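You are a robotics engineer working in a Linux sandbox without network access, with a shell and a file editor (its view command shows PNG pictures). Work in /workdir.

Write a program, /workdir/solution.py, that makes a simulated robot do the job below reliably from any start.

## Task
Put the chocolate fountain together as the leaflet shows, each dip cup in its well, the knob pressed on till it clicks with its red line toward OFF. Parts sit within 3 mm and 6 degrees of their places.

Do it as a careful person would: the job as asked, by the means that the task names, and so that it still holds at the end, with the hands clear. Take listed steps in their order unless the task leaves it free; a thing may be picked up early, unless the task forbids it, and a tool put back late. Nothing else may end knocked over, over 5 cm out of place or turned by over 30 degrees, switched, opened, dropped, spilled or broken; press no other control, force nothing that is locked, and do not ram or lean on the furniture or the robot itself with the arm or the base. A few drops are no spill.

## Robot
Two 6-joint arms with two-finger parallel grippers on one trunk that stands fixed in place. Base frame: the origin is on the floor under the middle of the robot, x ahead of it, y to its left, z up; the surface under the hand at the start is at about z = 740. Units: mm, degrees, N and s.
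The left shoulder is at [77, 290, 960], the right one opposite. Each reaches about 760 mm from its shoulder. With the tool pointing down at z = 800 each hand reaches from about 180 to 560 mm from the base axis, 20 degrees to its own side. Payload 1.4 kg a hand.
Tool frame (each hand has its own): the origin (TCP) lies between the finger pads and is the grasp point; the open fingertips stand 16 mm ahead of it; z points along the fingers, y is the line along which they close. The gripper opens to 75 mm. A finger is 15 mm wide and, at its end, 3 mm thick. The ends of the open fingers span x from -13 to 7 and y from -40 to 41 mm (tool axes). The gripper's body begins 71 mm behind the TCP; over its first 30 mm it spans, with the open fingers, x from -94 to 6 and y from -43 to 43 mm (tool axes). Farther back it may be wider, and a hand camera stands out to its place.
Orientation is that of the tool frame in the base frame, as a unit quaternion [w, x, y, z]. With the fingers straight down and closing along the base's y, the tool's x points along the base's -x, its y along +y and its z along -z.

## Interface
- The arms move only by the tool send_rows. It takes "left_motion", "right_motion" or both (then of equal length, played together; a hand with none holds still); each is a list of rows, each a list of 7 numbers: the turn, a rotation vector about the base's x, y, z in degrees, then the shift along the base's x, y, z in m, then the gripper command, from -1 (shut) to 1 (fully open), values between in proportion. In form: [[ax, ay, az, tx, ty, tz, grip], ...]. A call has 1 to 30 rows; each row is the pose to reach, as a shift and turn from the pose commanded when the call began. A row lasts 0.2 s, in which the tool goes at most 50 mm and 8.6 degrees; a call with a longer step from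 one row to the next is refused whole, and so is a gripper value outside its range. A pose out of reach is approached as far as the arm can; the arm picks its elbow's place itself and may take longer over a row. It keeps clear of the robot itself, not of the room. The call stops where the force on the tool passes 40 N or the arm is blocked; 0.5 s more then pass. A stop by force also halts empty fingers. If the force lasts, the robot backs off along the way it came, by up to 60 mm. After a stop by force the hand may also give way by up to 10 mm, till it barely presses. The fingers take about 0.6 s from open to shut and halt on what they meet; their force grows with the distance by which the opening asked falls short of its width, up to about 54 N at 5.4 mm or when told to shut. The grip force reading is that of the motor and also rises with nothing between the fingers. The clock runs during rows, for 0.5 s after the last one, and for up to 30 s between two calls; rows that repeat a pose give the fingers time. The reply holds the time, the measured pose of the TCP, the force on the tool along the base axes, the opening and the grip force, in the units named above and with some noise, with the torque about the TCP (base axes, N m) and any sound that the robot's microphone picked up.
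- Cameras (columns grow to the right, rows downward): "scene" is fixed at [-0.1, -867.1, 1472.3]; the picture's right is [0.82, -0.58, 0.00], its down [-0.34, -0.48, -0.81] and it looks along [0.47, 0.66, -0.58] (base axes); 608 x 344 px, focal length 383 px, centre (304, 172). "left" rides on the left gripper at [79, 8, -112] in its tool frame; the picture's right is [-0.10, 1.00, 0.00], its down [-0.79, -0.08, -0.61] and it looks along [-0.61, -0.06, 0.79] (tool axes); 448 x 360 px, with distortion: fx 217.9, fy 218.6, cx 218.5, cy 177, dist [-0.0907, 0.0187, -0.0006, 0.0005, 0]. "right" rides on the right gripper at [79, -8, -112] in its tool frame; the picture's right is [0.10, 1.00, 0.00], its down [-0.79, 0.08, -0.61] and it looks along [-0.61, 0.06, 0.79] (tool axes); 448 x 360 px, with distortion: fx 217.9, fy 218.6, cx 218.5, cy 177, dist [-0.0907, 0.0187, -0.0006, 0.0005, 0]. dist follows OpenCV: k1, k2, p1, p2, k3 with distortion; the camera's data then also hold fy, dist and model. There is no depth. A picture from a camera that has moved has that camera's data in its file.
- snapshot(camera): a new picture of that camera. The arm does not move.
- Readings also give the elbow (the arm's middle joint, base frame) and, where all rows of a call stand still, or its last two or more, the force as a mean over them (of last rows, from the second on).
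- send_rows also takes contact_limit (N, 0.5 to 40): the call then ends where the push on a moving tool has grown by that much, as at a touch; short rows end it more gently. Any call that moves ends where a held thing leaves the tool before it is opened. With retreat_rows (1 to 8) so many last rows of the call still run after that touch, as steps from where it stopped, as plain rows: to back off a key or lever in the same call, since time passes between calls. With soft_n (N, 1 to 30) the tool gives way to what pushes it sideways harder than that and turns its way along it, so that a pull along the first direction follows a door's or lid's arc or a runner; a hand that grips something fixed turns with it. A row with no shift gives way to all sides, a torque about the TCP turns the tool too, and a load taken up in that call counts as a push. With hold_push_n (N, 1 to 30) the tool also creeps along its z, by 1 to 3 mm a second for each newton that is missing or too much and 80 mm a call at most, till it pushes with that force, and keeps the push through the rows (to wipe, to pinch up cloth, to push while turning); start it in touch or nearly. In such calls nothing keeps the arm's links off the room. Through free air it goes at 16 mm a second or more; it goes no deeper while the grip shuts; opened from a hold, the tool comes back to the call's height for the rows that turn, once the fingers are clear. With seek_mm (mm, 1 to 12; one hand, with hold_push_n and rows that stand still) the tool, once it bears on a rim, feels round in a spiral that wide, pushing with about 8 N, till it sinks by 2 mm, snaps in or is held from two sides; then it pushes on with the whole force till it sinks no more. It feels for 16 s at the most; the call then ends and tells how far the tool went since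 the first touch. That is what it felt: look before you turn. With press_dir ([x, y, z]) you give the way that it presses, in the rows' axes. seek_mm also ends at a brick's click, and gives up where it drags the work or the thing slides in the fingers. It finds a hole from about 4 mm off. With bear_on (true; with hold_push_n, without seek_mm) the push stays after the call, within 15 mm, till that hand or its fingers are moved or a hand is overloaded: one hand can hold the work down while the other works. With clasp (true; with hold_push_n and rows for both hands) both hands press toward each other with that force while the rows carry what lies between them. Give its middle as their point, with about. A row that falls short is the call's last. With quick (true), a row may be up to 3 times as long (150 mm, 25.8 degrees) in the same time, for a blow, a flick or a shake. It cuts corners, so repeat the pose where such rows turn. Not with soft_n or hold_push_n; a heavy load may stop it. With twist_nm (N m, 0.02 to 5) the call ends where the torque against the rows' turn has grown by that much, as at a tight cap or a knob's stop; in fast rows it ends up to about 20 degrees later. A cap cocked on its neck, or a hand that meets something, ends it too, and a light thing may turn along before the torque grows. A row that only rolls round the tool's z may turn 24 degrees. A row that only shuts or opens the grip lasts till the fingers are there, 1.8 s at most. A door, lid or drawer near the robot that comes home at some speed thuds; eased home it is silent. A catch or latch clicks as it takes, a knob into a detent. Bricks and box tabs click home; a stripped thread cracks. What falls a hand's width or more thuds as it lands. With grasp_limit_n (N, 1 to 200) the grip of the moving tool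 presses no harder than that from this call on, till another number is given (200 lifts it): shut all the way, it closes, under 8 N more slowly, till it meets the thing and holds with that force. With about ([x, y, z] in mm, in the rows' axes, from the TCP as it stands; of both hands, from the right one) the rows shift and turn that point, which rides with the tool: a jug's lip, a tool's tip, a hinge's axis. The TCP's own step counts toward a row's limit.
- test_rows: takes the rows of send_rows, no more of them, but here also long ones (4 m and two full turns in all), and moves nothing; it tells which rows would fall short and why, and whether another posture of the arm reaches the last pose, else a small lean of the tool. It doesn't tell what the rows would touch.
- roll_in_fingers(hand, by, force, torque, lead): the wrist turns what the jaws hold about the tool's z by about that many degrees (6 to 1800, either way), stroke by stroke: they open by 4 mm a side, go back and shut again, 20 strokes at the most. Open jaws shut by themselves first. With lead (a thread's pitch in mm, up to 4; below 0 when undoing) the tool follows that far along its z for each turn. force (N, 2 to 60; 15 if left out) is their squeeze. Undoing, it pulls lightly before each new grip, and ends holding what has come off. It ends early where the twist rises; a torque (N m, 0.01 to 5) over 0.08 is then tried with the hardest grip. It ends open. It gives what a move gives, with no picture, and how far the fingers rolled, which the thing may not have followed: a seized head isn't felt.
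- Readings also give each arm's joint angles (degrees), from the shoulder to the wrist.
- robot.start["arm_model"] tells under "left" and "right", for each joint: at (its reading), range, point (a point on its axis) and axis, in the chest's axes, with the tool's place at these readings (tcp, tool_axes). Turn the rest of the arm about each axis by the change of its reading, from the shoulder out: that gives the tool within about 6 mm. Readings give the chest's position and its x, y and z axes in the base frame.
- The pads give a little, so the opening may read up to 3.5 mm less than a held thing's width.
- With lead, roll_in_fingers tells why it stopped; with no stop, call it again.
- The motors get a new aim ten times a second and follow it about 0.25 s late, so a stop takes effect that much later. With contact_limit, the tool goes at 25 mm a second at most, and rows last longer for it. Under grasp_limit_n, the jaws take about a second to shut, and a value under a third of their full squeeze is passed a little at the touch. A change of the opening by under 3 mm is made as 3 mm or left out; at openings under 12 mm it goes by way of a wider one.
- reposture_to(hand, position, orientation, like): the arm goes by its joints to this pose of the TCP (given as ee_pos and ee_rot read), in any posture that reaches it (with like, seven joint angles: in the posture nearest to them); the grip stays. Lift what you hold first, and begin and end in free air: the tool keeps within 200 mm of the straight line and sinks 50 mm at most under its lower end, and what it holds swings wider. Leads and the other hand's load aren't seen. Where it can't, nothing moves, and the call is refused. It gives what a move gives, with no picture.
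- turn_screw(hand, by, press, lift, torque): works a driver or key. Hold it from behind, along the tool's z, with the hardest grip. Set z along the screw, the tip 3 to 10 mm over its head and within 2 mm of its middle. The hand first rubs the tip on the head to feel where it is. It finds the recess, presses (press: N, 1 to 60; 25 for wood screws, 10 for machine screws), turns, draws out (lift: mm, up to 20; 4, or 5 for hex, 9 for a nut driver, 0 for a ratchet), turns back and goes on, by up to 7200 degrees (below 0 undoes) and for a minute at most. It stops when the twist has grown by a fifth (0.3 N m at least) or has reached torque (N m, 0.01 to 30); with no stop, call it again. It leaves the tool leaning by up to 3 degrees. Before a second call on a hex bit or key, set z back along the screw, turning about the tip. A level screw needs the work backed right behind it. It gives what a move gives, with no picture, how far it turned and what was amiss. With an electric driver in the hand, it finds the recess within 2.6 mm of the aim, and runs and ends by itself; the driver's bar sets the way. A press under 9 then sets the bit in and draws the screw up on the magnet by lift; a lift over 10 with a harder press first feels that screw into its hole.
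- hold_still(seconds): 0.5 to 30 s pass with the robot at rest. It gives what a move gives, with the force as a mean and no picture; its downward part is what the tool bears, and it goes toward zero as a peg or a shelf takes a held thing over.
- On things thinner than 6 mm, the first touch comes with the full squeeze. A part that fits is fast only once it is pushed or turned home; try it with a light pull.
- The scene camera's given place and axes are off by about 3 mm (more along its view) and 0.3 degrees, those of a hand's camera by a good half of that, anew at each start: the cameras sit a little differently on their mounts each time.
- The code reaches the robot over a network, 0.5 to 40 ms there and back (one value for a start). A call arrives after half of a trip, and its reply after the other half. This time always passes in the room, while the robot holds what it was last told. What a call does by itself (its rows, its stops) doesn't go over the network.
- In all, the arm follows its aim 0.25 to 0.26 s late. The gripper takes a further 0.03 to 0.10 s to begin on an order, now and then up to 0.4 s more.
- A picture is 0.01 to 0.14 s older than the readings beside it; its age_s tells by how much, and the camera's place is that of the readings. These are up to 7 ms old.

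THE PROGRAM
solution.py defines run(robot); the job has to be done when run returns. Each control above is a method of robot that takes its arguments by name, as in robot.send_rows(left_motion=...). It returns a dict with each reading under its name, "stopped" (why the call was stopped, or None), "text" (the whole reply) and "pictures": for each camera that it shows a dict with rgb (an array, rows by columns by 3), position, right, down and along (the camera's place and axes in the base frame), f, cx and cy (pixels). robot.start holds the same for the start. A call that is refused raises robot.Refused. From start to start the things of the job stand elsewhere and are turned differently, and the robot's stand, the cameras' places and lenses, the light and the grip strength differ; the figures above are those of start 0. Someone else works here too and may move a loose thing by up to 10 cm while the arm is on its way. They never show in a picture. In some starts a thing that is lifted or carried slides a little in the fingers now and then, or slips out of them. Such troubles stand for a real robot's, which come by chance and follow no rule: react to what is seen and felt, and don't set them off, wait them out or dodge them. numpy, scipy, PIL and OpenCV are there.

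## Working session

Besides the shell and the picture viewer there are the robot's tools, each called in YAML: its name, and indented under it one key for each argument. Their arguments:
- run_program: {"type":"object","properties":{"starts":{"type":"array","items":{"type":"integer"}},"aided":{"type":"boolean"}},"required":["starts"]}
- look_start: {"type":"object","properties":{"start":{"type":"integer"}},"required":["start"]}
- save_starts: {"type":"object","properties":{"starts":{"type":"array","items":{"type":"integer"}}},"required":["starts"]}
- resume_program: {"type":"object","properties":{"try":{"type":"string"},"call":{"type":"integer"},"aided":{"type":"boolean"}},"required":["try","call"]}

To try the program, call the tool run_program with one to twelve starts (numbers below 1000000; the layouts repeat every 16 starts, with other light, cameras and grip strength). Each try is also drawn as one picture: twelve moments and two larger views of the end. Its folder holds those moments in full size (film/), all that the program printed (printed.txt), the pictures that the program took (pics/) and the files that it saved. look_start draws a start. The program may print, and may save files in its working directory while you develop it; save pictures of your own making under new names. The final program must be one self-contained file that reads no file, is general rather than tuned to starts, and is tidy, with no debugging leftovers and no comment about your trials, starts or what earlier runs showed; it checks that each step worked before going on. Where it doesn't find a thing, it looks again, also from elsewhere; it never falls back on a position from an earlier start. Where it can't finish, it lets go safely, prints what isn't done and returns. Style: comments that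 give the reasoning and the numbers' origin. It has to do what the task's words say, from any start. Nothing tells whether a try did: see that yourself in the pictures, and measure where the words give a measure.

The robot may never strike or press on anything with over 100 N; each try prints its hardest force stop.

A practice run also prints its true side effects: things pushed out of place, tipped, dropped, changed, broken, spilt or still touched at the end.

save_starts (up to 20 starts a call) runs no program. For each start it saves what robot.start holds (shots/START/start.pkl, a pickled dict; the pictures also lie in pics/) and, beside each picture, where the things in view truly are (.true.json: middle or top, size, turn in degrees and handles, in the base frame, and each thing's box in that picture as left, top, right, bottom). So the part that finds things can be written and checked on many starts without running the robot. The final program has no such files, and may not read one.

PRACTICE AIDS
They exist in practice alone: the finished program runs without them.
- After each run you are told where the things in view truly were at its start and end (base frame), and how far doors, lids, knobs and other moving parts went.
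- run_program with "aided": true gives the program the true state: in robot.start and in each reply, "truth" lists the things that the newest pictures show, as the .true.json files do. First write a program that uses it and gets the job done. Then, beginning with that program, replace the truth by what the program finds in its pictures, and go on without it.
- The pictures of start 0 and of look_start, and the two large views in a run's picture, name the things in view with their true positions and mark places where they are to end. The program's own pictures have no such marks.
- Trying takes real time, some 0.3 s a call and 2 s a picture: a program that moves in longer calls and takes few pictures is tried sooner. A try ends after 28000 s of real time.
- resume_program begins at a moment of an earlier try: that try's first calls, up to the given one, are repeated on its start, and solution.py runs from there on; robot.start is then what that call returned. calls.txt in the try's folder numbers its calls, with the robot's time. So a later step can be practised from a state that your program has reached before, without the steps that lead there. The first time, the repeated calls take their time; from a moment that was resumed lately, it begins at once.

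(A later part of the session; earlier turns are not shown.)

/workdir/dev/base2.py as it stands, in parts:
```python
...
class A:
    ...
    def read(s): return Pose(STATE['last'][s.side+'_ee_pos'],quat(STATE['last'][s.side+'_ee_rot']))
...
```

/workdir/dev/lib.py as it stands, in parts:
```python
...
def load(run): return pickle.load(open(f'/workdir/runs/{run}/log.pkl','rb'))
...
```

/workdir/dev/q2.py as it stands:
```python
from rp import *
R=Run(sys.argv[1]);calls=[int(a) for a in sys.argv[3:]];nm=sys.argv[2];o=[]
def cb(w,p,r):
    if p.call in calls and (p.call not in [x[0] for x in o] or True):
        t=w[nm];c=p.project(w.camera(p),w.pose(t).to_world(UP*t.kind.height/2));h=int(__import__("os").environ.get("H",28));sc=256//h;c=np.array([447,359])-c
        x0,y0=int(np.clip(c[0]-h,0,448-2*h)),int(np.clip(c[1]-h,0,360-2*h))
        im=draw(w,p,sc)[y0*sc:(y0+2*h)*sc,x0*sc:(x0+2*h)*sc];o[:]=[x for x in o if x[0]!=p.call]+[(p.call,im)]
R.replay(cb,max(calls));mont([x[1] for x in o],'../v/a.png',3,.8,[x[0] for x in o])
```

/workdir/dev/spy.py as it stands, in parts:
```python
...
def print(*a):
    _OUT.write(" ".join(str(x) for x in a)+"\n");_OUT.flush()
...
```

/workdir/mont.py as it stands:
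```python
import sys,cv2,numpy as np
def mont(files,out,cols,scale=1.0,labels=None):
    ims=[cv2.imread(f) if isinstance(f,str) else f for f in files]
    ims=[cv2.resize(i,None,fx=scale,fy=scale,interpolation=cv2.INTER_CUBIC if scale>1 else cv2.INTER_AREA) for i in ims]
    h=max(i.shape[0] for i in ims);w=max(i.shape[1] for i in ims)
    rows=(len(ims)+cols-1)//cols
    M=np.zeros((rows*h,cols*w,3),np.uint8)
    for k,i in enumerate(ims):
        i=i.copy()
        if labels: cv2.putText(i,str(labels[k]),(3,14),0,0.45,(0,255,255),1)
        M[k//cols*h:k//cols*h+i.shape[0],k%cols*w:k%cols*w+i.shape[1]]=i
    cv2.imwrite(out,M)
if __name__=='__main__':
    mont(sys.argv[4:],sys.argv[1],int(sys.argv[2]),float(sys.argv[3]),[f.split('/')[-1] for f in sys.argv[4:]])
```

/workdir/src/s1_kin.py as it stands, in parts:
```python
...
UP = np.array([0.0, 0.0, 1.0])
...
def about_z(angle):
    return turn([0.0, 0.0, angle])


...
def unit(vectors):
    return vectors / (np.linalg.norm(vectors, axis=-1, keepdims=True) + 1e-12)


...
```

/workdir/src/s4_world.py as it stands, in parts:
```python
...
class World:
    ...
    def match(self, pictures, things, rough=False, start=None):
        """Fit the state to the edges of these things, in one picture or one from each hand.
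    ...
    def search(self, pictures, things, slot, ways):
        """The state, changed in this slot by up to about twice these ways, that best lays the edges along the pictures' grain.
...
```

View /workdir/v/a.png

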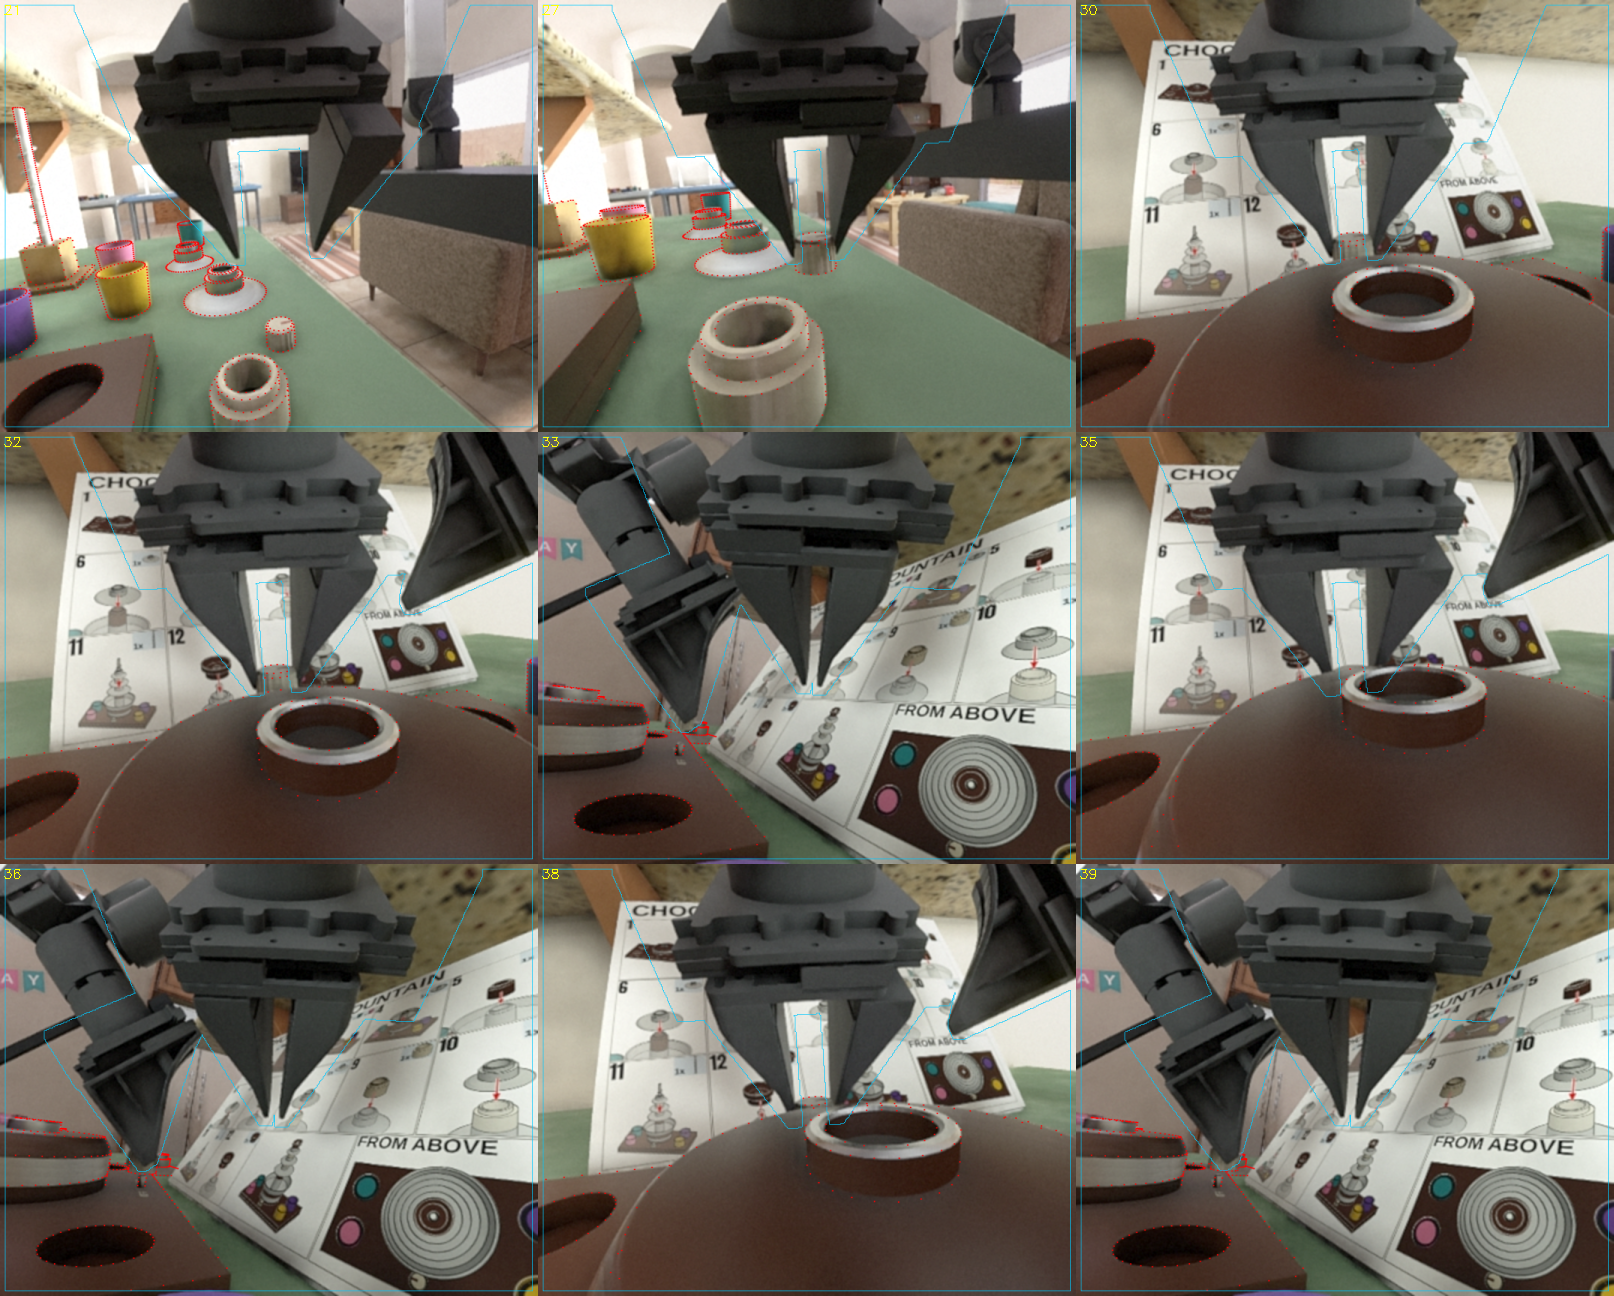

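```bash
cd /workdir/dev; cat > z5.py <<'E'
import re,sys,glob,numpy as np
for a in sys.argv[1:]:
  for d in sorted(glob.glob('/workdir/runs/%s*'%a)):
    L=open(d+'/out.txt').read().splitlines();pend=[];prev=None;n=0
    for i,l in enumerate(L):
        if l.startswith('  jump?') and l.split()[1] not in('left','right','base') and L[i+1].startswith('  JUMP'):pend.append(l)
        m=re.match(r'  #(\d+) (.*?) base.*\| (.{3,6}?) ([\d.]+)/(\d+).*err \[(.*?)\] tilt (\d+)',l)
        if m:
            e=np.array(m[6].split(),float);lean=re.search(r'lean ([\d.]+)',l)[1]
            if pend and n<7:n+=1;print(d[-11:],m[1],m[2],re.sub(r' +',' ',pend[0][7:]),'->',m[4],m[5],'| err',prev,'->',e,'lean',lean,'tilt',m[7])
            pend=[];prev=e
E
python3 z5.py 025 029 | cut -c1-200
```

```text
025_start33 62 r0.83  teal cup 0.68 -> 0.79 of 54 [-3.6 0.5 0.8 0.2 0.4 0. ] -> 0.79 55 | err [3.8 3.8 0.5] -> [1.1 0.8 1.1] lean 1.3 tilt 0
025_start33 108 r0.70  purple cup 0.45 -> 0.57 of 50 [ 1.1 -0. 13.9 -2.2 -4. 0. ] -> 0.57 43 | err [46.6 22.  25.1] -> [10.8  5.5 11.4] lean 4.5 tilt 34
025_start33 135 l0.77 r0.67  purple cup 0.35 -> 0.59 of 49 [-8.6 3.9 -6.2 -0.3 3.3 -0.1] -> 0.59 56 | err [10.9  4.7  9.7] -> [6.5 1.4 0.3] lean 3.5 tilt 43
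025_start33 141 l0.80 r0.74  purple cup 0.54 -> 0.67 of 54 [-2.5 1.5 0.6 0.1 1.8 0. ] -> 0.67 55 | err [6.3 1.2 0.2] -> [3.6 0.2 0.6] lean 3.5 tilt 40
025_start33 149 l0.79 r0.80  purple cup 0.45 -> 0.74 of 24 [-5.1 4.7 3.5 2.5 2.7 0.2] -> 0.74 51 | err [ 5.1  0.6 -1.8] -> [-1.3 -1.   2.3] lean 5.5 tilt 43
025_start33 152 l0.81 r0.77  purple cup 0.50 -> 0.80 of 20 [-3.2 2.7 3. 1. 1.3 0.1] -> 0.80 45 | err [-1.3 -1.   2.3] -> [-5.2 -1.7  4.2] lean 3.7 tilt 39
025_start33 155 l0.78 r0.81  purple cup 0.21 -> 0.75 of 10 [-1.2 1.9 3.4 0.7 -0.1 0. ] -> 0.75 37 | err [-5.2 -1.7  4.2] -> [-7.8 -3.   6. ] lean 3.0 tilt 38
025_start36 264 r0.85  medium tier 0.37 -> 0.80 of 105 [ 0.8 -1.2 -6.7 -2.1 -1.9 -0. ] -> 0.80 116 | err [ 1.5 -0.8  0.5] -> [0.6 0.7 0.3] lean 1.4 tilt 2
025_start37 26 r0.84  knob 0.57 -> 0.98 of 23 [-1.4 -0.6 0.5 -0.7 0.3 0. ] -> 0.98 30 | err [ 0.4 -0.7 -0.3] -> [ 0.3 -1.7  1. ] lean 1.0 tilt 0
025_start37 58 r0.82  teal cup 0.55 -> 0.95 of 54 [ 1.2 1.3 1.6 -0.1 -3.1 0. ] -> 0.95 59 | err [ 7.4 -3.8 -0.4] -> [0.5 0.5 0.8] lean 4.7 tilt 5
029_start34 90 l0.73  teal cup 0.61 -> 0.76 of 55 [ 0.8 -2.3 0.7 1.6 1.9 0. ] -> 0.76 56 | err [ 3.3 -1.3  0.7] -> [ 6.5 -1.7  1.3] lean 2.7 tilt 2
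029_start34 98 l0.73  teal cup 0.59 -> 0.84 of 53 [-5.6 5.1 0.1 6.6 7.4 0.1] -> 0.84 39 | err [ 6.8 -1.3  1.1] -> [ 6.  -1.3  1.2] lean 9.6 tilt 9
029_start34 108 l0.80  teal cup 0.51 -> 0.78 of 41 [-5.6 4.8 3. 6.1 7.4 0.2] -> 0.78 40 | err [ 7.1 -1.4  1.7] -> [ 6.9 -1.2  2. ] lean 9.7 tilt 9
029_start34 124 l0.77  teal cup 0.41 -> 0.64 of 40 [-3.9 3.3 0.7 4.8 5. 0.3] -> 0.64 39 | err [ 9.9 -1.6  1.9] -> [ 8.3 -2.2  1.4] lean 7.1 tilt 10
029_start35 113 l0.82  teal cup 0.58 -> 0.92 of 53 [-0.5 5.6 2.3 1.9 0.6 -0. ] -> 0.92 58 | err [ 5.5 -3.1 -0.9] -> [2.1 0.  1.2] lean 2.0 tilt 1
029_start35 133 r0.82  pink cup 0.66 -> 0.86 of 52 [ 1.9 -0.4 -4.7 1.7 9.1 0. ] -> 0.86 55 | err [ 3.9 -1.5 -0.2] -> [ 9.8 -2.4 -5.1] lean 10.4 tilt 1
029_start38 36 l0.75 r0.82  knob 0.61 -> 0.88 of 10 [ 0.6 2.5 3. -0. 0. -0. ] -> 0.88 7 | err [-1.9  0.8 -0. ] -> [ 0.8 -0.2  2.4] lean 0.6 tilt 0
029_start38 39 l0.75 r0.84  knob 0.42 -> 0.78 of 12 [-1.4 -6.1 -4.2 0.3 -0.1 0. ] -> 0.78 21 | err [ 0.8 -0.2  2.4] -> [-4.9  2.  -0.9] lean 0.4 tilt 1
029_start38 47 l0.65 r0.86  knob 0.59 -> 0.87 of 11 [-1. -4.5 1.6 -0. 0.1 -0. ] -> 0.87 13 | err [-5.7  1.2 -1.5] -> [-10.3   1.6   0.6] lean 1.9 tilt 3
029_start38 50 l0.67 r0.82  knob 0.41 -> 0.64 of 14 [-1.3 -6.4 -1.5 0.5 -0.1 0. ] -> 0.64 21 | err [-10.3   1.6   0.6] -> [-17.6   2.   -0.8] lean 0.9 tilt 1
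029_start38 70 l0.72 r0.79  knob 0.35 -> 0.54 of 21 [-0.9 -4.1 2.9 -0.1 0. -0. ] -> 0.54 26 | err [-16.8   2.2  -1.5] -> [-21.3   2.4   1.1] lean 0.4 tilt 2
029_start38 76 l0.65 r0.78  knob 0.21 -> 0.52 of 35 [-0.8 -3.9 -8.5 -0.4 0.1 -0. ] -> 0.52 28 | err [-21.2   3.2   2. ] -> [-25.6   2.8  -7. ] lean 0.8 tilt 2
029_start38 123 l0.68 r0.81  knob 0.40 -> 0.63 of 40 [-2. -9.7 -2.5 -0.4 0.1 -0. ] -> 0.63 39 | err [-24.7   4.4  -6.2] -> [-33.3   6.   -9.1] lean 1.1 tilt 1
029_start39 69 r0.76  teal cup 0.63 -> 0.82 of 54 [ 0.7 -4.2 -2.6 -7.5 -0.4 0. ] -> 0.82 42 | err [3.5 2.6 3.3] -> [4.7 4.3 0.4] lean 7.2 tilt 6
029_start39 71 r0.70  teal cup 0.57 -> 0.70 of 56 [-0.5 3. 2.6 7.5 1.5 0. ] -> 0.70 55 | err [4.7 4.3 0.4] -> [4.5 4.5 2.2] lean 7.3 tilt 1
029_start39 78 l0.79 r0.74  teal cup 0.66 -> 0.79 of 53 [-0.3 2.3 0.2 -0.3 -0.7 -0. ] -> 0.79 50 | err [3.3 4.6 3.4] -> [-1.4  1.3  3.5] lean 1.2 tilt 7
029_start39 87 l0.77 r0.74  teal cup 0.56 -> 0.83 of 84 [-0.4 -2.7 -2.1 -6.1 -0.9 0. ] -> 0.83 88 | err [-0.9  0.9  3.2] -> [-0.5  1.   0.6] lean 6.4 tilt 6
029_start39 92 l0.77 r0.71  teal cup 0.65 -> 0.78 of 46 [-0.3 0.5 5.4 -1.3 0.5 0. ] -> 0.78 34 | err [-0.5  1.   0.6] -> [-0.7  0.   6.4] lean 1.3 tilt 0
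029_start39 95 l0.77 r0.69  teal cup 0.53 -> 0.69 of 80 [-1. 0.7 -5.5 3.4 1.9 0. ] -> 0.69 76 | err [-0.7  0.   6.4] -> [ 0.2 -0.   1.8] lean 2.6 tilt 1
029_start39 98 l0.79 r0.69  teal cup 0.59 -> 0.69 of 77 [0.1 0.5 0.7 1.7 1.3 0. ] -> 0.69 77 | err [ 0.2 -0.   1.8] -> [-0.1  1.1  2.2] lean 2.4 tilt 1
029_start40 138 l0.87  teal cup 0.67 -> 0.92 of 53 [-4.2 4. 1.7 0.7 0.8 0. ] -> 0.92 53 | err [ 4.6 -4.3 -1. ] -> [1.2 0.6 1.6] lean 1.7 tilt 1
029_start40 155 r0.87  pink cup 0.63 -> 0.82 of 54 [-0.8 -0.3 0.3 0.6 0.1 0. ] -> 0.82 55 | err [-0.6 -2.1 -0.2] -> [-0.8 -2.9 -0.5] lean 1.1 tilt 0
029_start41 137 l0.76  basin 0.60 -> 0.71 of 200 [ 0.3 0.4 -0.6 1.1 -1.6 -0. ] -> 0.71 201 | err [1.1 2.4 0. ] -> [ 0.5  1.7 -1.3] lean 1.0 tilt 2
029_start41 256 r0.78  medium tier 0.56 -> 0.68 of 108 [ 1. 0.7 -0.6 -0.7 -0.4 -0. ] -> 0.68 108 | err [-0.4 -1.6 -0.1] -> [ 0.3  0.2 -1.1] lean 2.7 tilt 3
029_start41 304 r0.86  small tier 0.62 -> 0.76 of 102 [-3.6 -0.3 -0.8 1. 3.8 -0. ] -> 0.76 91 | err [-0.1 -0.5 -0.1] -> [-2.4 -3.1  0.2] lean 3.9 tilt 2
029_start41 383 l0.85  crown 0.37 -> 0.95 of 47 [-0.5 0.1 -8.9 0.1 -0.1 0. ] -> 0.95 53 | err [1.  0.8 0. ] -> [-1.   0.2 -1.1] lean 2.9 tilt 1
029_start42 213 l0.83 r0.84  knob 0.72 -> 0.87 of 27 [-0.2 -0. 0.2 -0.2 0.9 0. ] -> 0.87 27 | err [ 0.7 -0.4  0.4] -> [0.7 0.2 0.6] lean 0.9 tilt 1
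029_start42 278 l0.83 r0.86  knob 0.69 -> 0.89 of 20 [-2.9 -0.5 2.9 0.1 -0.4 -0. ] -> 0.89 19 | err [ 0.5 -0.2  1.3] -> [-2.8 -0.3  3.8] lean 0.3 tilt 1
```

```bash
cd /workdir; cat src/s5_find.py
```

```text
# ----------------------------------------------------------------- finding

CELL = 3.0  # mm between the places of the table that are tried
AREA = np.stack(np.meshgrid(np.arange(200, 860, CELL), np.arange(-780, 700, CELL), [TABLE_Z],
                            indexing="ij"), -1)[:, :, 0]  # all that either hand can reach, and a margin
ON_TABLE = np.array([1.0, 1.0, 0.0, 0.0, 0.0, 0.0])  # a standing thing can only be elsewhere in x and y


def table_hue(world, pictures):
    """The commonest colour on the middle of the table."""
    points = AREA[30:170:4, 100:420:4].reshape(-1, 3)
    pixels = [picture.project(world.camera(picture), points) for picture in pictures]
    hues = np.vstack([lookup(picture.hue, at[picture.shows(at)]) for picture, at in zip(pictures, pixels)])
    hue = np.median(hues, axis=0)
    for reach in (0.15, 0.1, 0.06):
        hue = np.median(hues[np.linalg.norm((hues - hue)[:, :2], axis=1) < reach], axis=0)
    return hue


def outline_scores(picture, camera, kind, places):
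    """How well a round part standing at each place explains the colours, from 0 to 1.

    Seen from the camera, each of its rings covers a disc of the table. Just inside
    the outline of these discs has to be the part's colour, just outside the table's.
    """
    rings = np.vstack([solid.corners for solid in kind.solids])
    height = camera.p[2] - places[0, 2]
    growth = height / (height - rings[:, 1])
    angles = np.linspace(0, 2 * np.pi, 20, endpoint=False)
    ways = np.c_[np.cos(angles), np.sin(angles), 0 * angles]
    away = (places - camera.p) * [1, 1, 0]
    ahead = (away @ ways.T)[..., None]
    outermost = (ahead * (growth - 1) + rings[:, 0] * growth).argmax(-1)[..., None]
    outline = places[:, None] + away[:, None] * (growth[outermost] - 1) + ways * (rings[:, 0] * growth)[outermost]
    margin = ways * (2.4 + 0.03 * kind.radius) * np.hypot(1, ahead / height)
    outside, inside, deeper = (picture.labels_at(camera, outline + side * margin) for side in (1.2, -1, -2.2))
    own, seen = LABELS[kind.colour], (outside != UNSEEN) & (inside != UNSEEN)
    fits = (inside == own) * (0.5 + 0.5 * (deeper == own)) * (outside != own) * (0.6 + 0.4 * (outside == TABLE))
    shares = (fits * seen).sum(1) / np.maximum(seen.sum(1), 0.8 * len(ways))
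    return shares if kind.colour in ("pale", "dark") else np.sqrt(shares)  # nothing else has a cup's colour


def sightings(world, picture, kind, places):
    """The places, with their scores, at which the picture seems to show a part of this kind."""
    camera = world.camera(picture)
    # Farther off, or from lower down, parts are too small or hide each other.
    range_limit = 2.2 * (camera.p[2] - TABLE_Z - 0.7 * kind.height)
    places = places[np.einsum("ij,ij->i", places - camera.p, places - camera.p) < range_limit**2]
    places = places[picture.labels_at(camera, places + [-0.6 * kind.radius, 0, 3]) == LABELS[kind.colour]]
    for y in (-0.7, 0.7):
        places = places[picture.labels_at(camera, places + [0, y * kind.radius, kind.height / 3]) != TABLE]
    beside = places[:, None] + np.array([(0, 1, 0), (0, -1, 0), (-1, 0, 0)]) * (kind.radius + 10)
    places = places[(picture.labels_at(camera, beside) == TABLE).any(1)]
    found = []
    scores = outline_scores(picture, camera, kind, places) if len(places) else np.zeros(1)
    while scores.max() > 0.5:
        near = np.linalg.norm(places - places[scores.argmax()], axis=1) < kind.radius + 10
        top = near & (scores > scores.max() - 0.1)
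        found.append((places[top].mean(0), scores.max()))
        scores[near] = 0
    return found


def vacant(world, picture, thing):
    """Whether the picture shows bare table where most of this thing should be."""
    camera, pose = world.camera(picture), world.pose(thing)
    points = pose.to_world([(x * thing.kind.radius, y * thing.kind.radius, thing.kind.height / 4)
                            for x, y in itertools.product((-0.5, -0.2, 0.2, 0.5), repeat=2)])
    labels = picture.labels_at(camera, points[~world.hidden(points, camera.p, world.solids([thing]))])
    return (labels == TABLE).sum() > len(points) / 2


def find_round_parts(world, pictures, things):
    """Put each of these things where most pictures agree that it stands, if anywhere.

    The best supported go first, so that two parts alike in colour don't claim one place.
    """
    places = AREA.reshape(-1, 3)
    for thing in things:
        thing.anchor = thing.mark = None
    offers, solids = [], world.solids([thing for thing in world.things if thing.carrier in (None, *SIDES)])
    for kind in {thing.kind for thing in things}:
        found = [(place, score) for picture in pictures for place, score in sightings(world, picture, kind, places)
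                 if not world.hidden(place[None] + kind.height / 2 * UP, world.camera(picture).p, solids)[0]]
        for place, _ in found:
            spots, scores = zip(*(other for other in found if np.linalg.norm(other[0] - place) < 15))
            offers.append((((np.array(scores) - 0.4)**2).sum(), kind, np.mean(spots, axis=0)))
    for support, kind, place in sorted(offers, key=lambda offer: -offer[0]):
        waiting = [thing for thing in things if thing.kind is kind and thing.anchor is None]
        probe = place[None] + 5 * UP
        room = min((solid.distance(pose.to_local(probe))[0] for solid, pose in world.solids()), default=np.inf)
        if waiting and support > 0.04 and room > 0.6 * kind.radius:
            world.put(waiting[0], Pose(place), 6 * ON_TABLE)
            print(waiting[0].name[:6], round(support, 2))  #dbg


def colour_map(world, pictures, colour, height):
    """For each cell of the area, the share of the pictures that show this colour at this height."""
    votes, views = np.zeros(AREA.shape[:2], np.float32), np.full(AREA.shape[:2], 0.01, np.float32)
    for picture in pictures:
        labels = picture.labels_at(world.camera(picture), AREA + height * UP)
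        votes += labels == LABELS[colour]
        views += labels != UNSEEN
    return votes / views


def find_rectangle(shares, depth, width, yaws, sides):
    """The pose at which a rectangle best covers a colour map, and a score up to 1.

    `sides` lists the outward directions of the sides along which the colour has to end.
    """
    band = max(10.0, depth / 6)  # so wide a strip inside each side is compared with one outside
    reach = int((np.hypot(depth, width) / 2 + band) / CELL)
    cells = np.moveaxis(np.mgrid[-reach:reach + 1, -reach:reach + 1], 0, -1) * CELL
    best = None, 0.0
    for yaw in yaws:
        local = cells @ about_z(yaw)[:2, :2]
        beyond = np.abs(local) - [depth / 2, width / 2]
        kernel = np.zeros(cells.shape[:2], np.float32)
        for side in sides:
            facing = (local @ side > 0) & (beyond @ np.abs(side[::-1]) < 0)
            for sign in (1, -1):
                strip = facing & (np.abs(sign * (beyond @ np.abs(side)) - band / 2) < band / 2)
                kernel -= sign * strip / strip.sum() / len(sides)
        scores = cv2.filter2D(shares, -1, kernel, borderType=cv2.BORDER_REPLICATE)
        if scores.max() > best[1]:
            best = Pose(AREA.reshape(-1, 3)[scores.argmax()], about_z(yaw)), scores.max()
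    return best


def find_square_thing(world, pictures, thing):
    """Put the base, the auger's holder or the leaflet where it shows, if anywhere."""
    around = np.array([(-1, 0), (0, 1), (0, -1), (1, 0)])
    shares = colour_map(world, pictures, thing.kind.colour, 20 if thing.name == "base" else 4)
    if thing.name == "base":
        pose, score = find_rectangle(shares, *PLATE[:2], range(-90, 90, 2), around)
    elif thing.name == "holder":
        pose, score = find_rectangle(shares, 80, 80, range(-45, 45, 5), around)
    else:  # of the leaflet only a strip along its foot is sought; it faces the robot
        pose, score = find_rectangle(shares, 30, 420, range(-30, 31, 2), around[:3])
        pose = pose and pose @ Pose([-15, 0, 0])
    print(thing.name, round(score, 2))  #dbg
    if score < 0.2:
        return
    if thing.name == "base" and thing.anchor:  # it has been moved, but hardly turned right round
        pose = pose @ Pose([0, 0, 0], about_z(180 * (pose.R[:, 0] @ thing.anchor.R[:, 0] < 0)))
    elif thing.name == "base":  # the plate looks the same both ways round, but the housing's steel ring is off its middle
        steel = colour_map(world, pictures, "pale", HOUSING_TOP)
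        apart = np.linalg.norm(AREA[:, :, None] - pose.to_world([[HOUSING_X, 0, 0], [-HOUSING_X, 0, 0]]), axis=-1)
        rings = [steel[np.abs(apart[..., way] - 13) < 5].mean() for way in (0, 1)]
        print("steel", np.round(rings, 2) * 100)  #dbg
        pose = pose @ Pose([0, 0, 0], about_z(180 * np.argmax(rings)))
    world.put(thing, pose, 6 * ON_TABLE + [0, 0, 0, 0, 0, 2])


def match_each(world, pictures, things=None, rough=False):
    """Match these things, or all, in one picture after the other. Returns the fits together."""
    total = Fit()
    for index, picture in enumerate(pictures):
        fit = world.match([picture], world.known() if things is None else things, rough)
        total.update({(index, thing): lengths for (_, thing), lengths in fit.items()})
    return total


def find_all(world, pictures):
    """Find every thing, and the arms' errors with them.

    At first the pictures disagree by centimetres. The base is found all the same; fitting to
    it brings them near enough for the small parts, and fitting to these does the rest.
    """
    start, round_parts = world.spread.copy(), [thing for thing in world.things[3:] if thing.name != "auger"]
    for stage in range(3):
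        world.spread = start.copy()  # the same pictures must not count twice
        for thing in world.things:
            thing.anchor = None
        for thing in world.things[:3 if stage else 1]:
            find_square_thing(world, pictures, thing)
        find_round_parts(world, pictures, round_parts if stage else [])
        match_each(world, pictures, rough=stage < 2)
        if HOOK: HOOK(stage)  #dbg
HOOK = None  #dbg


def red_line(picture, camera, knob):
    """The direction of the knob's red line in the knob's frame, and its doubt (degrees). None if unseen.

    The line runs from the middle of the top to its rim. It is drawn in all directions,
    and a little off the middle, and compared with the redness of the top's pixels.
    From 200 mm straight above that is good to about half a degree.
    """
    top = knob @ Pose(UP * RED_LINE_Z)
    elevation, distance = unit(top.to_local(camera.p))[2], np.linalg.norm(camera.p - top.p)
    rim = picture.project(camera, top.to_world([about_z(angle)[:, 0] * 11.0 for angle in range(0, 360, 15)]))
    mask = cv2.fillConvexPoly(np.zeros_like(picture.free), np.round(rim * 16).astype(np.int32), 1, shift=4)
    if elevation < 0.35 or len(rows) < 30 or not picture.shows(picture.project(camera, top.p)):
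        return None
    rgb = picture.rgb[rows, columns].astype(float)
    red = (rgb[:, 0] * np.median(rgb[:, 1] / (rgb[:, 0] + 1)) - rgb[:, 1]) / (rgb[:, 0] + 10)
    red = unit(red.clip(-0.2 * red.max()) - red.clip(-0.2 * red.max()).mean())
    stroke = np.array(list(itertools.product(np.linspace(1.3, 8.7, 11), (-0.55, 0.0, 0.55), [0.0])))

    def likeness(guess):
        pixels = picture.project(camera, top.to_world(stroke @ about_z(guess[0]).T + [*guess[1:], 0]))
        drawn = np.exp(-cdist(np.c_[columns, rows], pixels, "sqeuclidean") / (2 * 0.65**2)).sum(1)
        return unit(drawn - drawn.mean()) @ red

    first = max(itertools.product(range(0, 360, 15), (-1.2, 0, 1.2), (-1.2, 0, 1.2)), key=likeness)
    fit = minimize(lambda guess: (guess[1:]**2).sum() * 0.0003 - likeness(guess), first, method="Nelder-Mead",
                   options={"initial_simplex": first + np.r_[[[0, 0, 0]], np.diag([4, 0.4, 0.4])], "xatol": 0.03})
    print("  line", fit.x, round(-fit.fun, 2), round(elevation, 2))  #dbg
    return (fit.x[0], 0.6 / elevation**2 * max(1.0, distance / 200)**2) if -fit.fun > 0.65 else None
```

```bash
cd /workdir; for r in 029_start34 029_start35 029_start40; do echo == $r; grep -v -E "^  (sightings|line|direct|mark|jump)" runs/$r/out.txt | sed -n '/^teal cup [0-9][0-9]/,/^@/p' | sed -E 's/rest \[[^]]*\] //; s/ +/ /g; s/np.float64//g' | cut -c1-175 | head -34; done
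```

```text
== 029_start34
teal cup 158.1
 plan 9.4 left [ 49. 312.9 349. ] None
 #80 l0.72 base 1.00 | teal c 0.74/67 nudge [-0.4 1.9 0. 0. 0. ] seat [ -64.7 -373.8 -12. ] lean 0.0 | err [ 3.3 -3.6 -0.2] tilt 0 
 settle 1 [ 0.9 -1.1 0.3] [ 0.1 0.1 -0. ]
 #82 l0.66 base 0.86 | teal c 0.61/72 nudge [-0.6 2.2 0. 0. 0. ] seat [ -64.9 -373.5 -12. ] lean 0.0 | err [ 3.1 -3.3 -0.2] tilt 0 
 settle 3 [ 0.7 -0.4 1. ] [-0.2 0.1 -0. ]
 gap 47.3 8.5
 local [ 2.2 -0.2 0. ] [-0.8 0. -0.7]
 #88 l0.66 base 0.74 | teal c 0.69/55 nudge [-0.1 0.5 0.8 -0.9 -1.2] seat [ -66.5 -370.7 7.9] lean 0.7 | err [ 3.3 -1.3 0.7] tilt 1 
 JUMP
 #90 l0.73 base 0.71 | teal c 0.76/56 nudge [ 0.1 -1.2 1.5 0.6 0.8] seat [ 1.4 -1.6 31.5] lean 2.7 | err [ 6.5 -1.7 1.3] tilt 2 
 #92 l0.78 base 0.78 | teal c 0.85/53 nudge [ 0.2 -1.5 1.6 0.5 0.8] seat [-0.3 -1.5 19.3] lean 0.3 | err [ 6.8 -1.3 1.1] tilt 1 
 dip [ 0. -0.] [-1.1 -0.5 17.1] [ 5. -1.6 13.7] [-0.5, 1.1, 1.3]
 dip [-0.7 0.5] [-2.9 0.5 14.7] [ 3.3 -0.3 12.8] [-2.2, -0.9, 1.2]
 JUMP
 #98 l0.73 base 0.69 | teal c 0.84/39 nudge [-5.2 3.2 2.2 6.4 7.7] seat [-8.8 0.7 15.7] lean 9.6 | err [ 6. -1.3 1.2] tilt 9 
 #100 l0.78 base 0.77 | teal c 0.88/39 nudge [-5.3 3.3 1.9 7.2 8.3] seat [ 1.8 0.4 20.1] lean 0.4 | err [ 6. -1.5 1.9] tilt 1 
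 JUMP
 #102 l0.79 base 0.80 | teal c 0.83/41 nudge [-5.1 3.1 1.9 7.3 8.2] seat [ 2.3 -0.6 19.9] lean 0.5 | err [ 7.1 -1.4 1.7] tilt 2 
 dip [ 0. -0.7] [-0.5 -0.1 16.8] [ 4.8 -2.2 14.5] [-0.8, 0.7, 2.4]
 dip [1.3 0.4] [ 1.5 0.7 16.9] [ 6.3 -1. 13. ] [-0.3, -0.4, 2.0]
 JUMP
 JUMP
 #108 l0.80 base 0.81 | teal c 0.78/40 nudge [-10.7 7.9 4.6 13.3 15.6] seat [-7.9 1.8 16.5] lean 9.7 | err [ 6.9 -1.2 2. ] tilt 9 
 #110 l0.77 base 0.74 | teal c 0.77/38 nudge [-10.5 7.7 4.5 13.4 15.5] seat [ 1.2 -0.2 19. ] lean 0.1 | err [ 7.2 -1. 2.8] tilt 0 
 dip [-2.2 0.2] [-0.6 1.3 17.7] [ 3.3 -0.8 16.2] [-1.1, 0.8, 4.0]
 dip [ 2. -1.] [ 2.4 -1.3 16.1] [ 3.7 -1.3 15. ] [-4.6, 2.0, 8.4]
 #116 l0.77 base 0.82 | teal c 0.57/38 nudge [-10.9 7.8 4.3 13.4 15.7] seat [-2. -0.7 15.5] lean 0.7 | err [ 9.3 -1.4 2.3] tilt 6 
 #118 l0.76 base 0.77 | teal c 0.64/39 nudge [-11.2 7.9 3.9 13.6 16. ] seat [-1.4 -0.8 17.1] lean 0.7 | err [ 9.9 -1.6 1.9] tilt 6 
 dip [-0.5 1.3] [ 0.1 0.9 19. ] [ 3.2 0.2 13.9] [-2.2, 0.5, 3.8]
 dip [-1.6 -0.9] [-1.7 -1. 17. ] [ 2.6 -1.8 13. ] [-0.5, 1.5, 6.4]
 JUMP
 #124 l0.77 base 0.79 | teal c 0.64/39 nudge [-15.5 11.4 5.6 18.7 21.2] seat [-4.5 1. 17.8] lean 7.1 | err [ 8.3 -2.2 1.4] tilt 10 
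 [125] {'stops so far': '1, the hardest at 40 N'}
== 029_start35
teal cup 117.6
 plan 24.2 right [25.2 -3.3 49.9] [350. 45. 740.]
 #90 r0.88 base 0.86 | teal c 0.94/62 nudge [ 1.1 2.6 -0. 0. -0. ] seat [-157.7 -515.3 -12. ] lean 0.0 | err [ 2.8 -2.3 -0.2] tilt 0 
 settle 1 [-0.1 1.6 1.2] [-0.1 0.2 -0.3]
 #92 r0.82 base 0.82 | teal c 0.61/76 nudge [ 1.3 2.6 -0. 0. -0. ] seat [-157.6 -515.3 -12. ] lean 0.0 | err [ 2.9 -2.3 -0.2] tilt 0 
 gap 47.0 9.3
 local [-0.7 -0.8 0.6] [-0.4 0. -0.9]
 #95 r0.87 base 0.85 | teal c 0.76/53 nudge [ 1.8 -0.3 -0.6 -0.4 -0.4] seat [-156.5 -514. 12.3] lean 0.3 | err [ 6.1 -1.7 -0.9] tilt 1 
 #97 r0.82 base 0.84 | teal c 0.90/53 nudge [ 1.9 -0.4 -0.6 -0.6 -0.5] seat [-184.6 -153.3 13.5] lean 0.3 | err [ 3.7 2.5 -0.7] tilt 1 
 #102 r0.85 base 0.90 | teal c 0.98/62 nudge [-1.2 0.2 0. 0. 0. ] seat [-186.7 -155.3 -12. ] lean 0.0 | err [ 2.5 0.7 -0.2] tilt 0 [('short sleeve', 0.32)]
teal cup 163.1
 plan 4.1 left [ 24.3 318.5 347.3] None
 #105 l0.78 base 0.85 | teal c 0.72/60 nudge [-1.8 -1.9 0. 0. 0. ] seat [-185.4 -157. -12. ] lean 0.0 | err [ 3.9 -1. -0.2] tilt 0 
 settle 1 [-1.4 0.6 -0.2] [-0.1 -0.2 0.3]
 #107 l0.76 base 0.80 | teal c 0.80/76 nudge [-1.9 -2.4 0. 0. 0. ] seat [-185. -157.4 -12. ] lean 0.0 | err [ 4.2 -1.4 -0.2] tilt 0 
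 settle 1 [-1.3 0.6 -0.6] [ 0.1 -0.1 0.1]
 gap 47.5 8.2
 local [ 0.6 -0.3 0.2] [-0.4 0. -0.9]
 #111 l0.73 base 0.78 | teal c 0.80/53 nudge [ 0. -1.4 -0.9 -0.4 -0.3] seat [-184.6 -158.1 10.3] lean 0.5 | err [ 5.5 -3.1 -0.9] tilt 0 
 JUMP
 #113 l0.82 base 0.84 | teal c 0.92/58 nudge [-0.5 4. 1.3 1.4 0.2] seat [-5.8 -0.3 32.4] lean 2.0 | err [2.1 0. 1.2] tilt 1 
 #115 l0.84 base 0.87 | teal c 0.90/55 nudge [-0.5 4. 1.3 1.4 0.2] seat [-0.4 -0.1 17.8] lean 0.3 | err [ 1.8 -0.1 0.6] tilt 1 
 dip [ 0. -0.] [-0.6 -0.2 15.3] [ 0.8 -0.5 7.1] [1.1, 0.5, 0.8]
 #119 l0.75 base 0.73 | teal c 0.97/33 nudge [-0.6 3.5 1.3 1.4 0.2] seat [ 2.6 -0.4 1.3] lean 0.5 | err [ 2.5 -0.5 0.1] tilt 1 
 down [ 2.6 -0.5 1.3] [1.1, 0.3, 1.9]
 check 0.81 [ 0.8 -0.2 1.8] 1.5
 #122 l0.77 base 0.81 | teal c 0.66/45 nudge [ 0.2 0. -0. -0.1 0.1] seat [-0. 0.2 -0. ] lean 0.1 | err [ 0.1 0.1 -0.2] tilt 0 
@ 2 call 122
== 029_start40
teal cup 117.2
 plan 35.1 right [ 41. 32.6 383.5] [ 440. -135. 740.]
 [90] {'stops so far': 1}
STOP stopped in row 21 (right hand): the arm was blocked (hand on something outside); the commanded pose is now the measured one []
 UNABLE the arm was stopped on its way
teal cup 151.3
 plan 35.1 right [ 41. 32.6 383.5] [ 440. -135. 740.]
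 [91] {'stops so far': '2, the hardest at 46 N'}
STOP stopped in row 6 (right hand): the force on the tool passed its limit at 46 N (the readings are from after the stop); the commanded pose is now the measured one []
 UNABLE the arm was stopped on its way
teal cup 170.7
 MISSING []
 [92] {'stops so far': '2, the hardest at 46 N'}
 [93] {'stops so far': '2, the hardest at 46 N'}
 [96] {'stops so far': '2, the hardest at 46 N'}
 [99] {'stops so far': '2, the hardest at 46 N'}
 [102] {'stops so far': '2, the hardest at 46 N'}
 [105] {'stops so far': '2, the hardest at 46 N'}
 [108] {'stops so far': '2, the hardest at 46 N'}
 [111] {'stops so far': '2, the hardest at 46 N'}
 plan 35.7 right [ 41.1 32.4 383.5] [ 440. -135. 740.]
 [112] {'stops so far': '2, the hardest at 46 N'}
 #113 r0.76 base 0.79 | teal c 0.97/67 nudge [ 0.9 -2.2 0. 0. 0. ] seat [ 148. -469.5 -12. ] lean 0.0 | err [ 2.9 0.5 -0.2] tilt 0 
 [114] {'stops so far': '2, the hardest at 46 N'}
 settle 1 [ 1.4 -0.1 0.1] [0.2 0.4 0. ]
 #115 r0.68 base 0.00 | teal c 0.83/75 nudge [ 0.9 -2.4 0. 0. 0. ] seat [ 148. -469.7 -12. ] lean 0.0 | err [ 2.9 0.3 -0.2] tilt 0 
 [116] {'stops so far': '2, the hardest at 46 N'}
 settle 1 [ 1.1 -0.1 0.3] [ 0.1 0.3 -0. ]
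 [117] {'stops so far': '2, the hardest at 46 N'}
 gap 46.8 9.8
 local [-1.5 -0.7 -0.6] [-0.7 0. -0.8]
 [118] {'stops so far': '2, the hardest at 46 N'}
 #119 r0.59 base 0.00 | teal c 0.68/54 nudge [0.4 0.4 0.4 0.1 0. ] seat [ 144.5 -467.8 6.7] lean 1.1 | err [2.8 1.2 0.5] tilt 1 
 [120] {'stops so far': '2, the hardest at 46 N'}
```

```bash
cd /workdir/dev; python3 - <<'E'
import pickle,glob,collections
S=collections.defaultdict(collections.Counter)
for d in sorted(glob.glob('../runs/029*')):
    L=pickle.load(open(d+'/calls.pkl','rb'))
    for c in L[:19]:
        for t in c[2].get('truth') or []:S[t['name']][tuple(t['size'])]+=1
for k,v in S.items():print(k,dict(v))
E
H=56 python3 q2.py 029_start34 "teal cup" 80 82 88 90 92 98
```

```text
fountain base {(320.0, 170.0, 74.0): 152}
fountain basin {(151.0, 151.0, 58.0): 152}
long tower sleeve {(42.0, 42.0, 44.0): 148}
large fountain tier {(112.0, 112.0, 32.0): 152}
short tower sleeve {(42.0, 42.0, 30.0): 295}
medium fountain tier {(92.0, 92.0, 32.0): 142}
small fountain tier {(72.0, 72.0, 32.0): 139}
fountain auger {(22.0, 22.0, 233.0): 152}
fountain crown {(54.0, 54.0, 26.0): 152}
pink dip cup {(50.0, 48.0, 46.0): 152}
teal dip cup {(50.0, 48.0, 46.0): 152}
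yellow dip cup {(50.0, 48.0, 46.0): 152}
purple dip cup {(50.0, 48.0, 46.0): 150}
control knob {(23.0, 23.0, 18.0): 145}
auger holder {(80.0, 80.0, 60.0): 95}
fountain leaflet {(420.0, 193.0, 265.0): 41}
```

View /workdir/v/a.png

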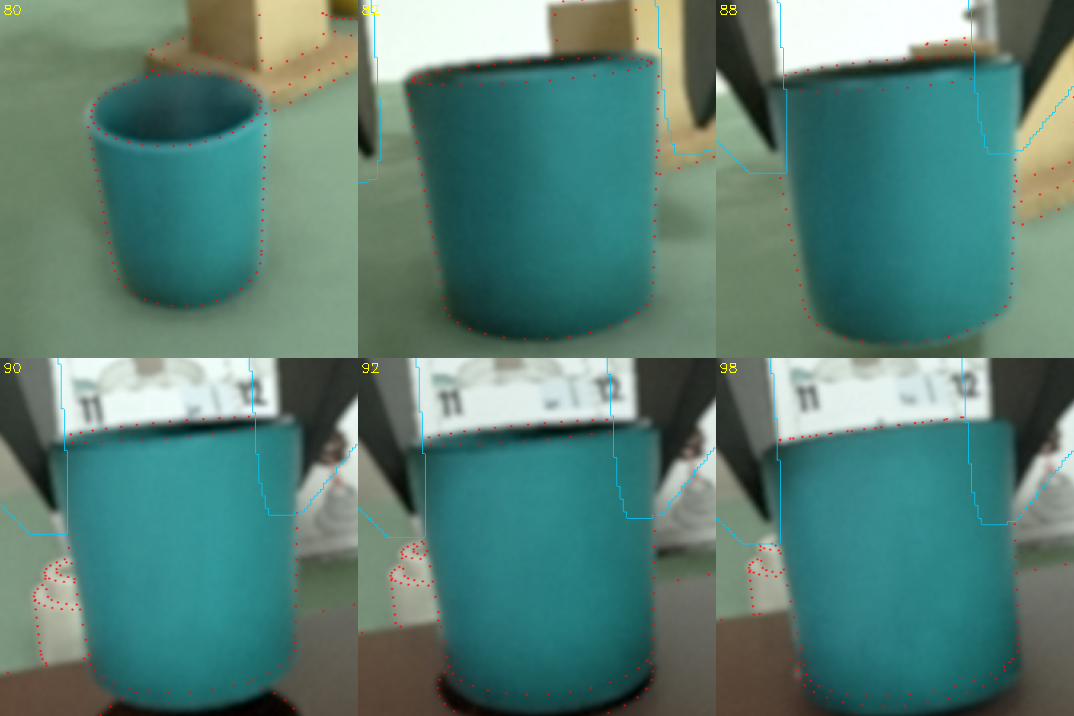

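```bash
cd /workdir/dev; cat > z6.py <<'E'
from lib import *
import re
S=collections.defaultdict(list)
for a in sys.argv[1:]:
  for d in sorted(glob.glob('/workdir/runs/%s*'%a)):
    L=pickle.load(open(d+'/calls.pkl','rb'));yaw=[t['yaw'] for c in L[:19] for t in c[2].get('truth') or [] if t['name']=='fountain base'][0]
    name=None;phase=0
    for l in open(d+'/out.txt'):
        m=re.match(r'([a-z ]+) \d+\.\d$',l.rstrip())
        if m:name=m[1];phase=0;k=0
        if l.startswith('  gap'):phase=1;k=0
        if l.startswith(('  dip','  UNABLE','  check','  watch')):phase=2
        m=re.match(r'  #(\d+) ([lr])[\d.]+ base.*\| .*err \[(.*?)\] tilt (\d+)',l)
        if m and phase<2:
            k+=1;e=about_z(yaw+90)@np.array(m[3].split(),float);pic=list(L[int(m[1])][2]['pictures'].values())[0]
            h=unit(np.array(pic['down'])*[-1,-1,0]+np.array(pic['along'])*[1,1,0])
            if np.linalg.norm(e)<12 and (phase==0 and k==2 or phase==1 and k in(1,3)):S[name,phase+(k==3)].append([e@h,e@np.cross(UP,h),e[2]])
for n in sorted({k[0] for k in S}):
    print('%-12s'%n,*('| %2d %s ±%s'%(len(S[n,p]),np.mean(S[n,p],0).round(1),np.std(S[n,p],0).round(1)) for p in range(3) if S[n,p]))
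E
python3 z6.py 025 029
```

```text
auger        |  9 [ 1.8 -0.   1.4] ±[2.2 1.3 2.5] |  8 [1.2 0.8 1.5] ±[2.4 1.4 3. ]
basin        |  9 [-0.8  0.6  0. ] ±[1.7 0.8 0. ] |  9 [-0.9  0.6 -0.1] ±[1.7 0.9 0.6] |  8 [-0.4  0.9 -0.4] ±[0.4 0.7 0.4]
crown        |  7 [ 0.9 -0.2  0. ] ±[1.1 1.1 0. ] |  7 [ 0.3 -0.7  0.2] ±[1.5 1.2 0.5] |  7 [0.4 0.4 0.6] ±[0.9 0.9 0.4]
knob         | 15 [ 0.6 -0.1 -0.6] ±[1.2 0.9 0.7] | 15 [ 0.3 -0.4  0.1] ±[1.3 0.9 0.8] |  2 [-1.1  0.1 -1.3] ±[2.9 0.8 1. ]
large tier   |  8 [-0.1  2.1  0. ] ±[1.1 1.2 0. ] |  7 [0.2 1.7 1. ] ±[1.4 1.2 0.6] |  7 [ 0.4  0.7 -0.5] ±[0.7 0.6 0.6]
long sleeve  |  9 [ 0.4  0.6 -0.3] ±[1.2 1.3 0.8] |  9 [ 1.   0.5 -0.3] ±[1.6 1.3 1.1] |  9 [ 2.4  0.5 -0.8] ±[1.  0.6 0.9]
medium tier  |  7 [0.4 0.1 0. ] ±[1.7 0.7 0. ] |  7 [0.3 0.3 0.1] ±[1.5 1.3 0.3] |  7 [ 0.2  0.3 -0.3] ±[0.7 0.6 0.5]
pink cup     |  8 [ 2.9 -0.3 -0.2] ±[1.8 1.4 0. ] |  8 [ 3.9 -0.2 -1.2] ±[3.1 1.7 1.5] |  8 [ 1.7 -0.3  0.8] ±[2.3 0.6 1.5]
purple cup   |  9 [ 3.4  0.1 -0.2] ±[1.5 1.  0. ] |  8 [ 2.9  0.2 -0. ] ±[2.  1.3 0.5] |  8 [ 2.3 -0.2  0.4] ±[1.2 0.5 0.8]
short sleeve | 14 [0.1 0.2 0. ] ±[1.5 0.9 0. ] | 14 [0.4 0.2 0.2] ±[1.5 0.9 0.5] | 14 [0.6 0.6 0. ] ±[0.9 0.8 0.5]
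small tier   |  7 [0.8 0.3 0. ] ±[2.  2.1 0. ] |  7 [0.3 0.2 0.3] ±[2.3 2.4 0.5] |  7 [-1.5  0.1  0.4] ±[1.6 0.9 0.6]
teal cup     | 12 [ 4.5  0.3 -0.2] ±[1.7 1.5 0. ] | 12 [ 5.5  0.4 -0.2] ±[2.3 1.6 0.8] | 11 [ 2.8 -0.2  0.6] ±[2.  1.  0.5]
yellow cup   |  8 [ 3.  -0.3 -0.2] ±[1.3 1.4 0. ] |  8 [ 2.  -0.1  0.3] ±[1.2 1.4 0.4] |  8 [ 1.1 -0.7  1.2] ±[0.8 0.4 0.5]
```

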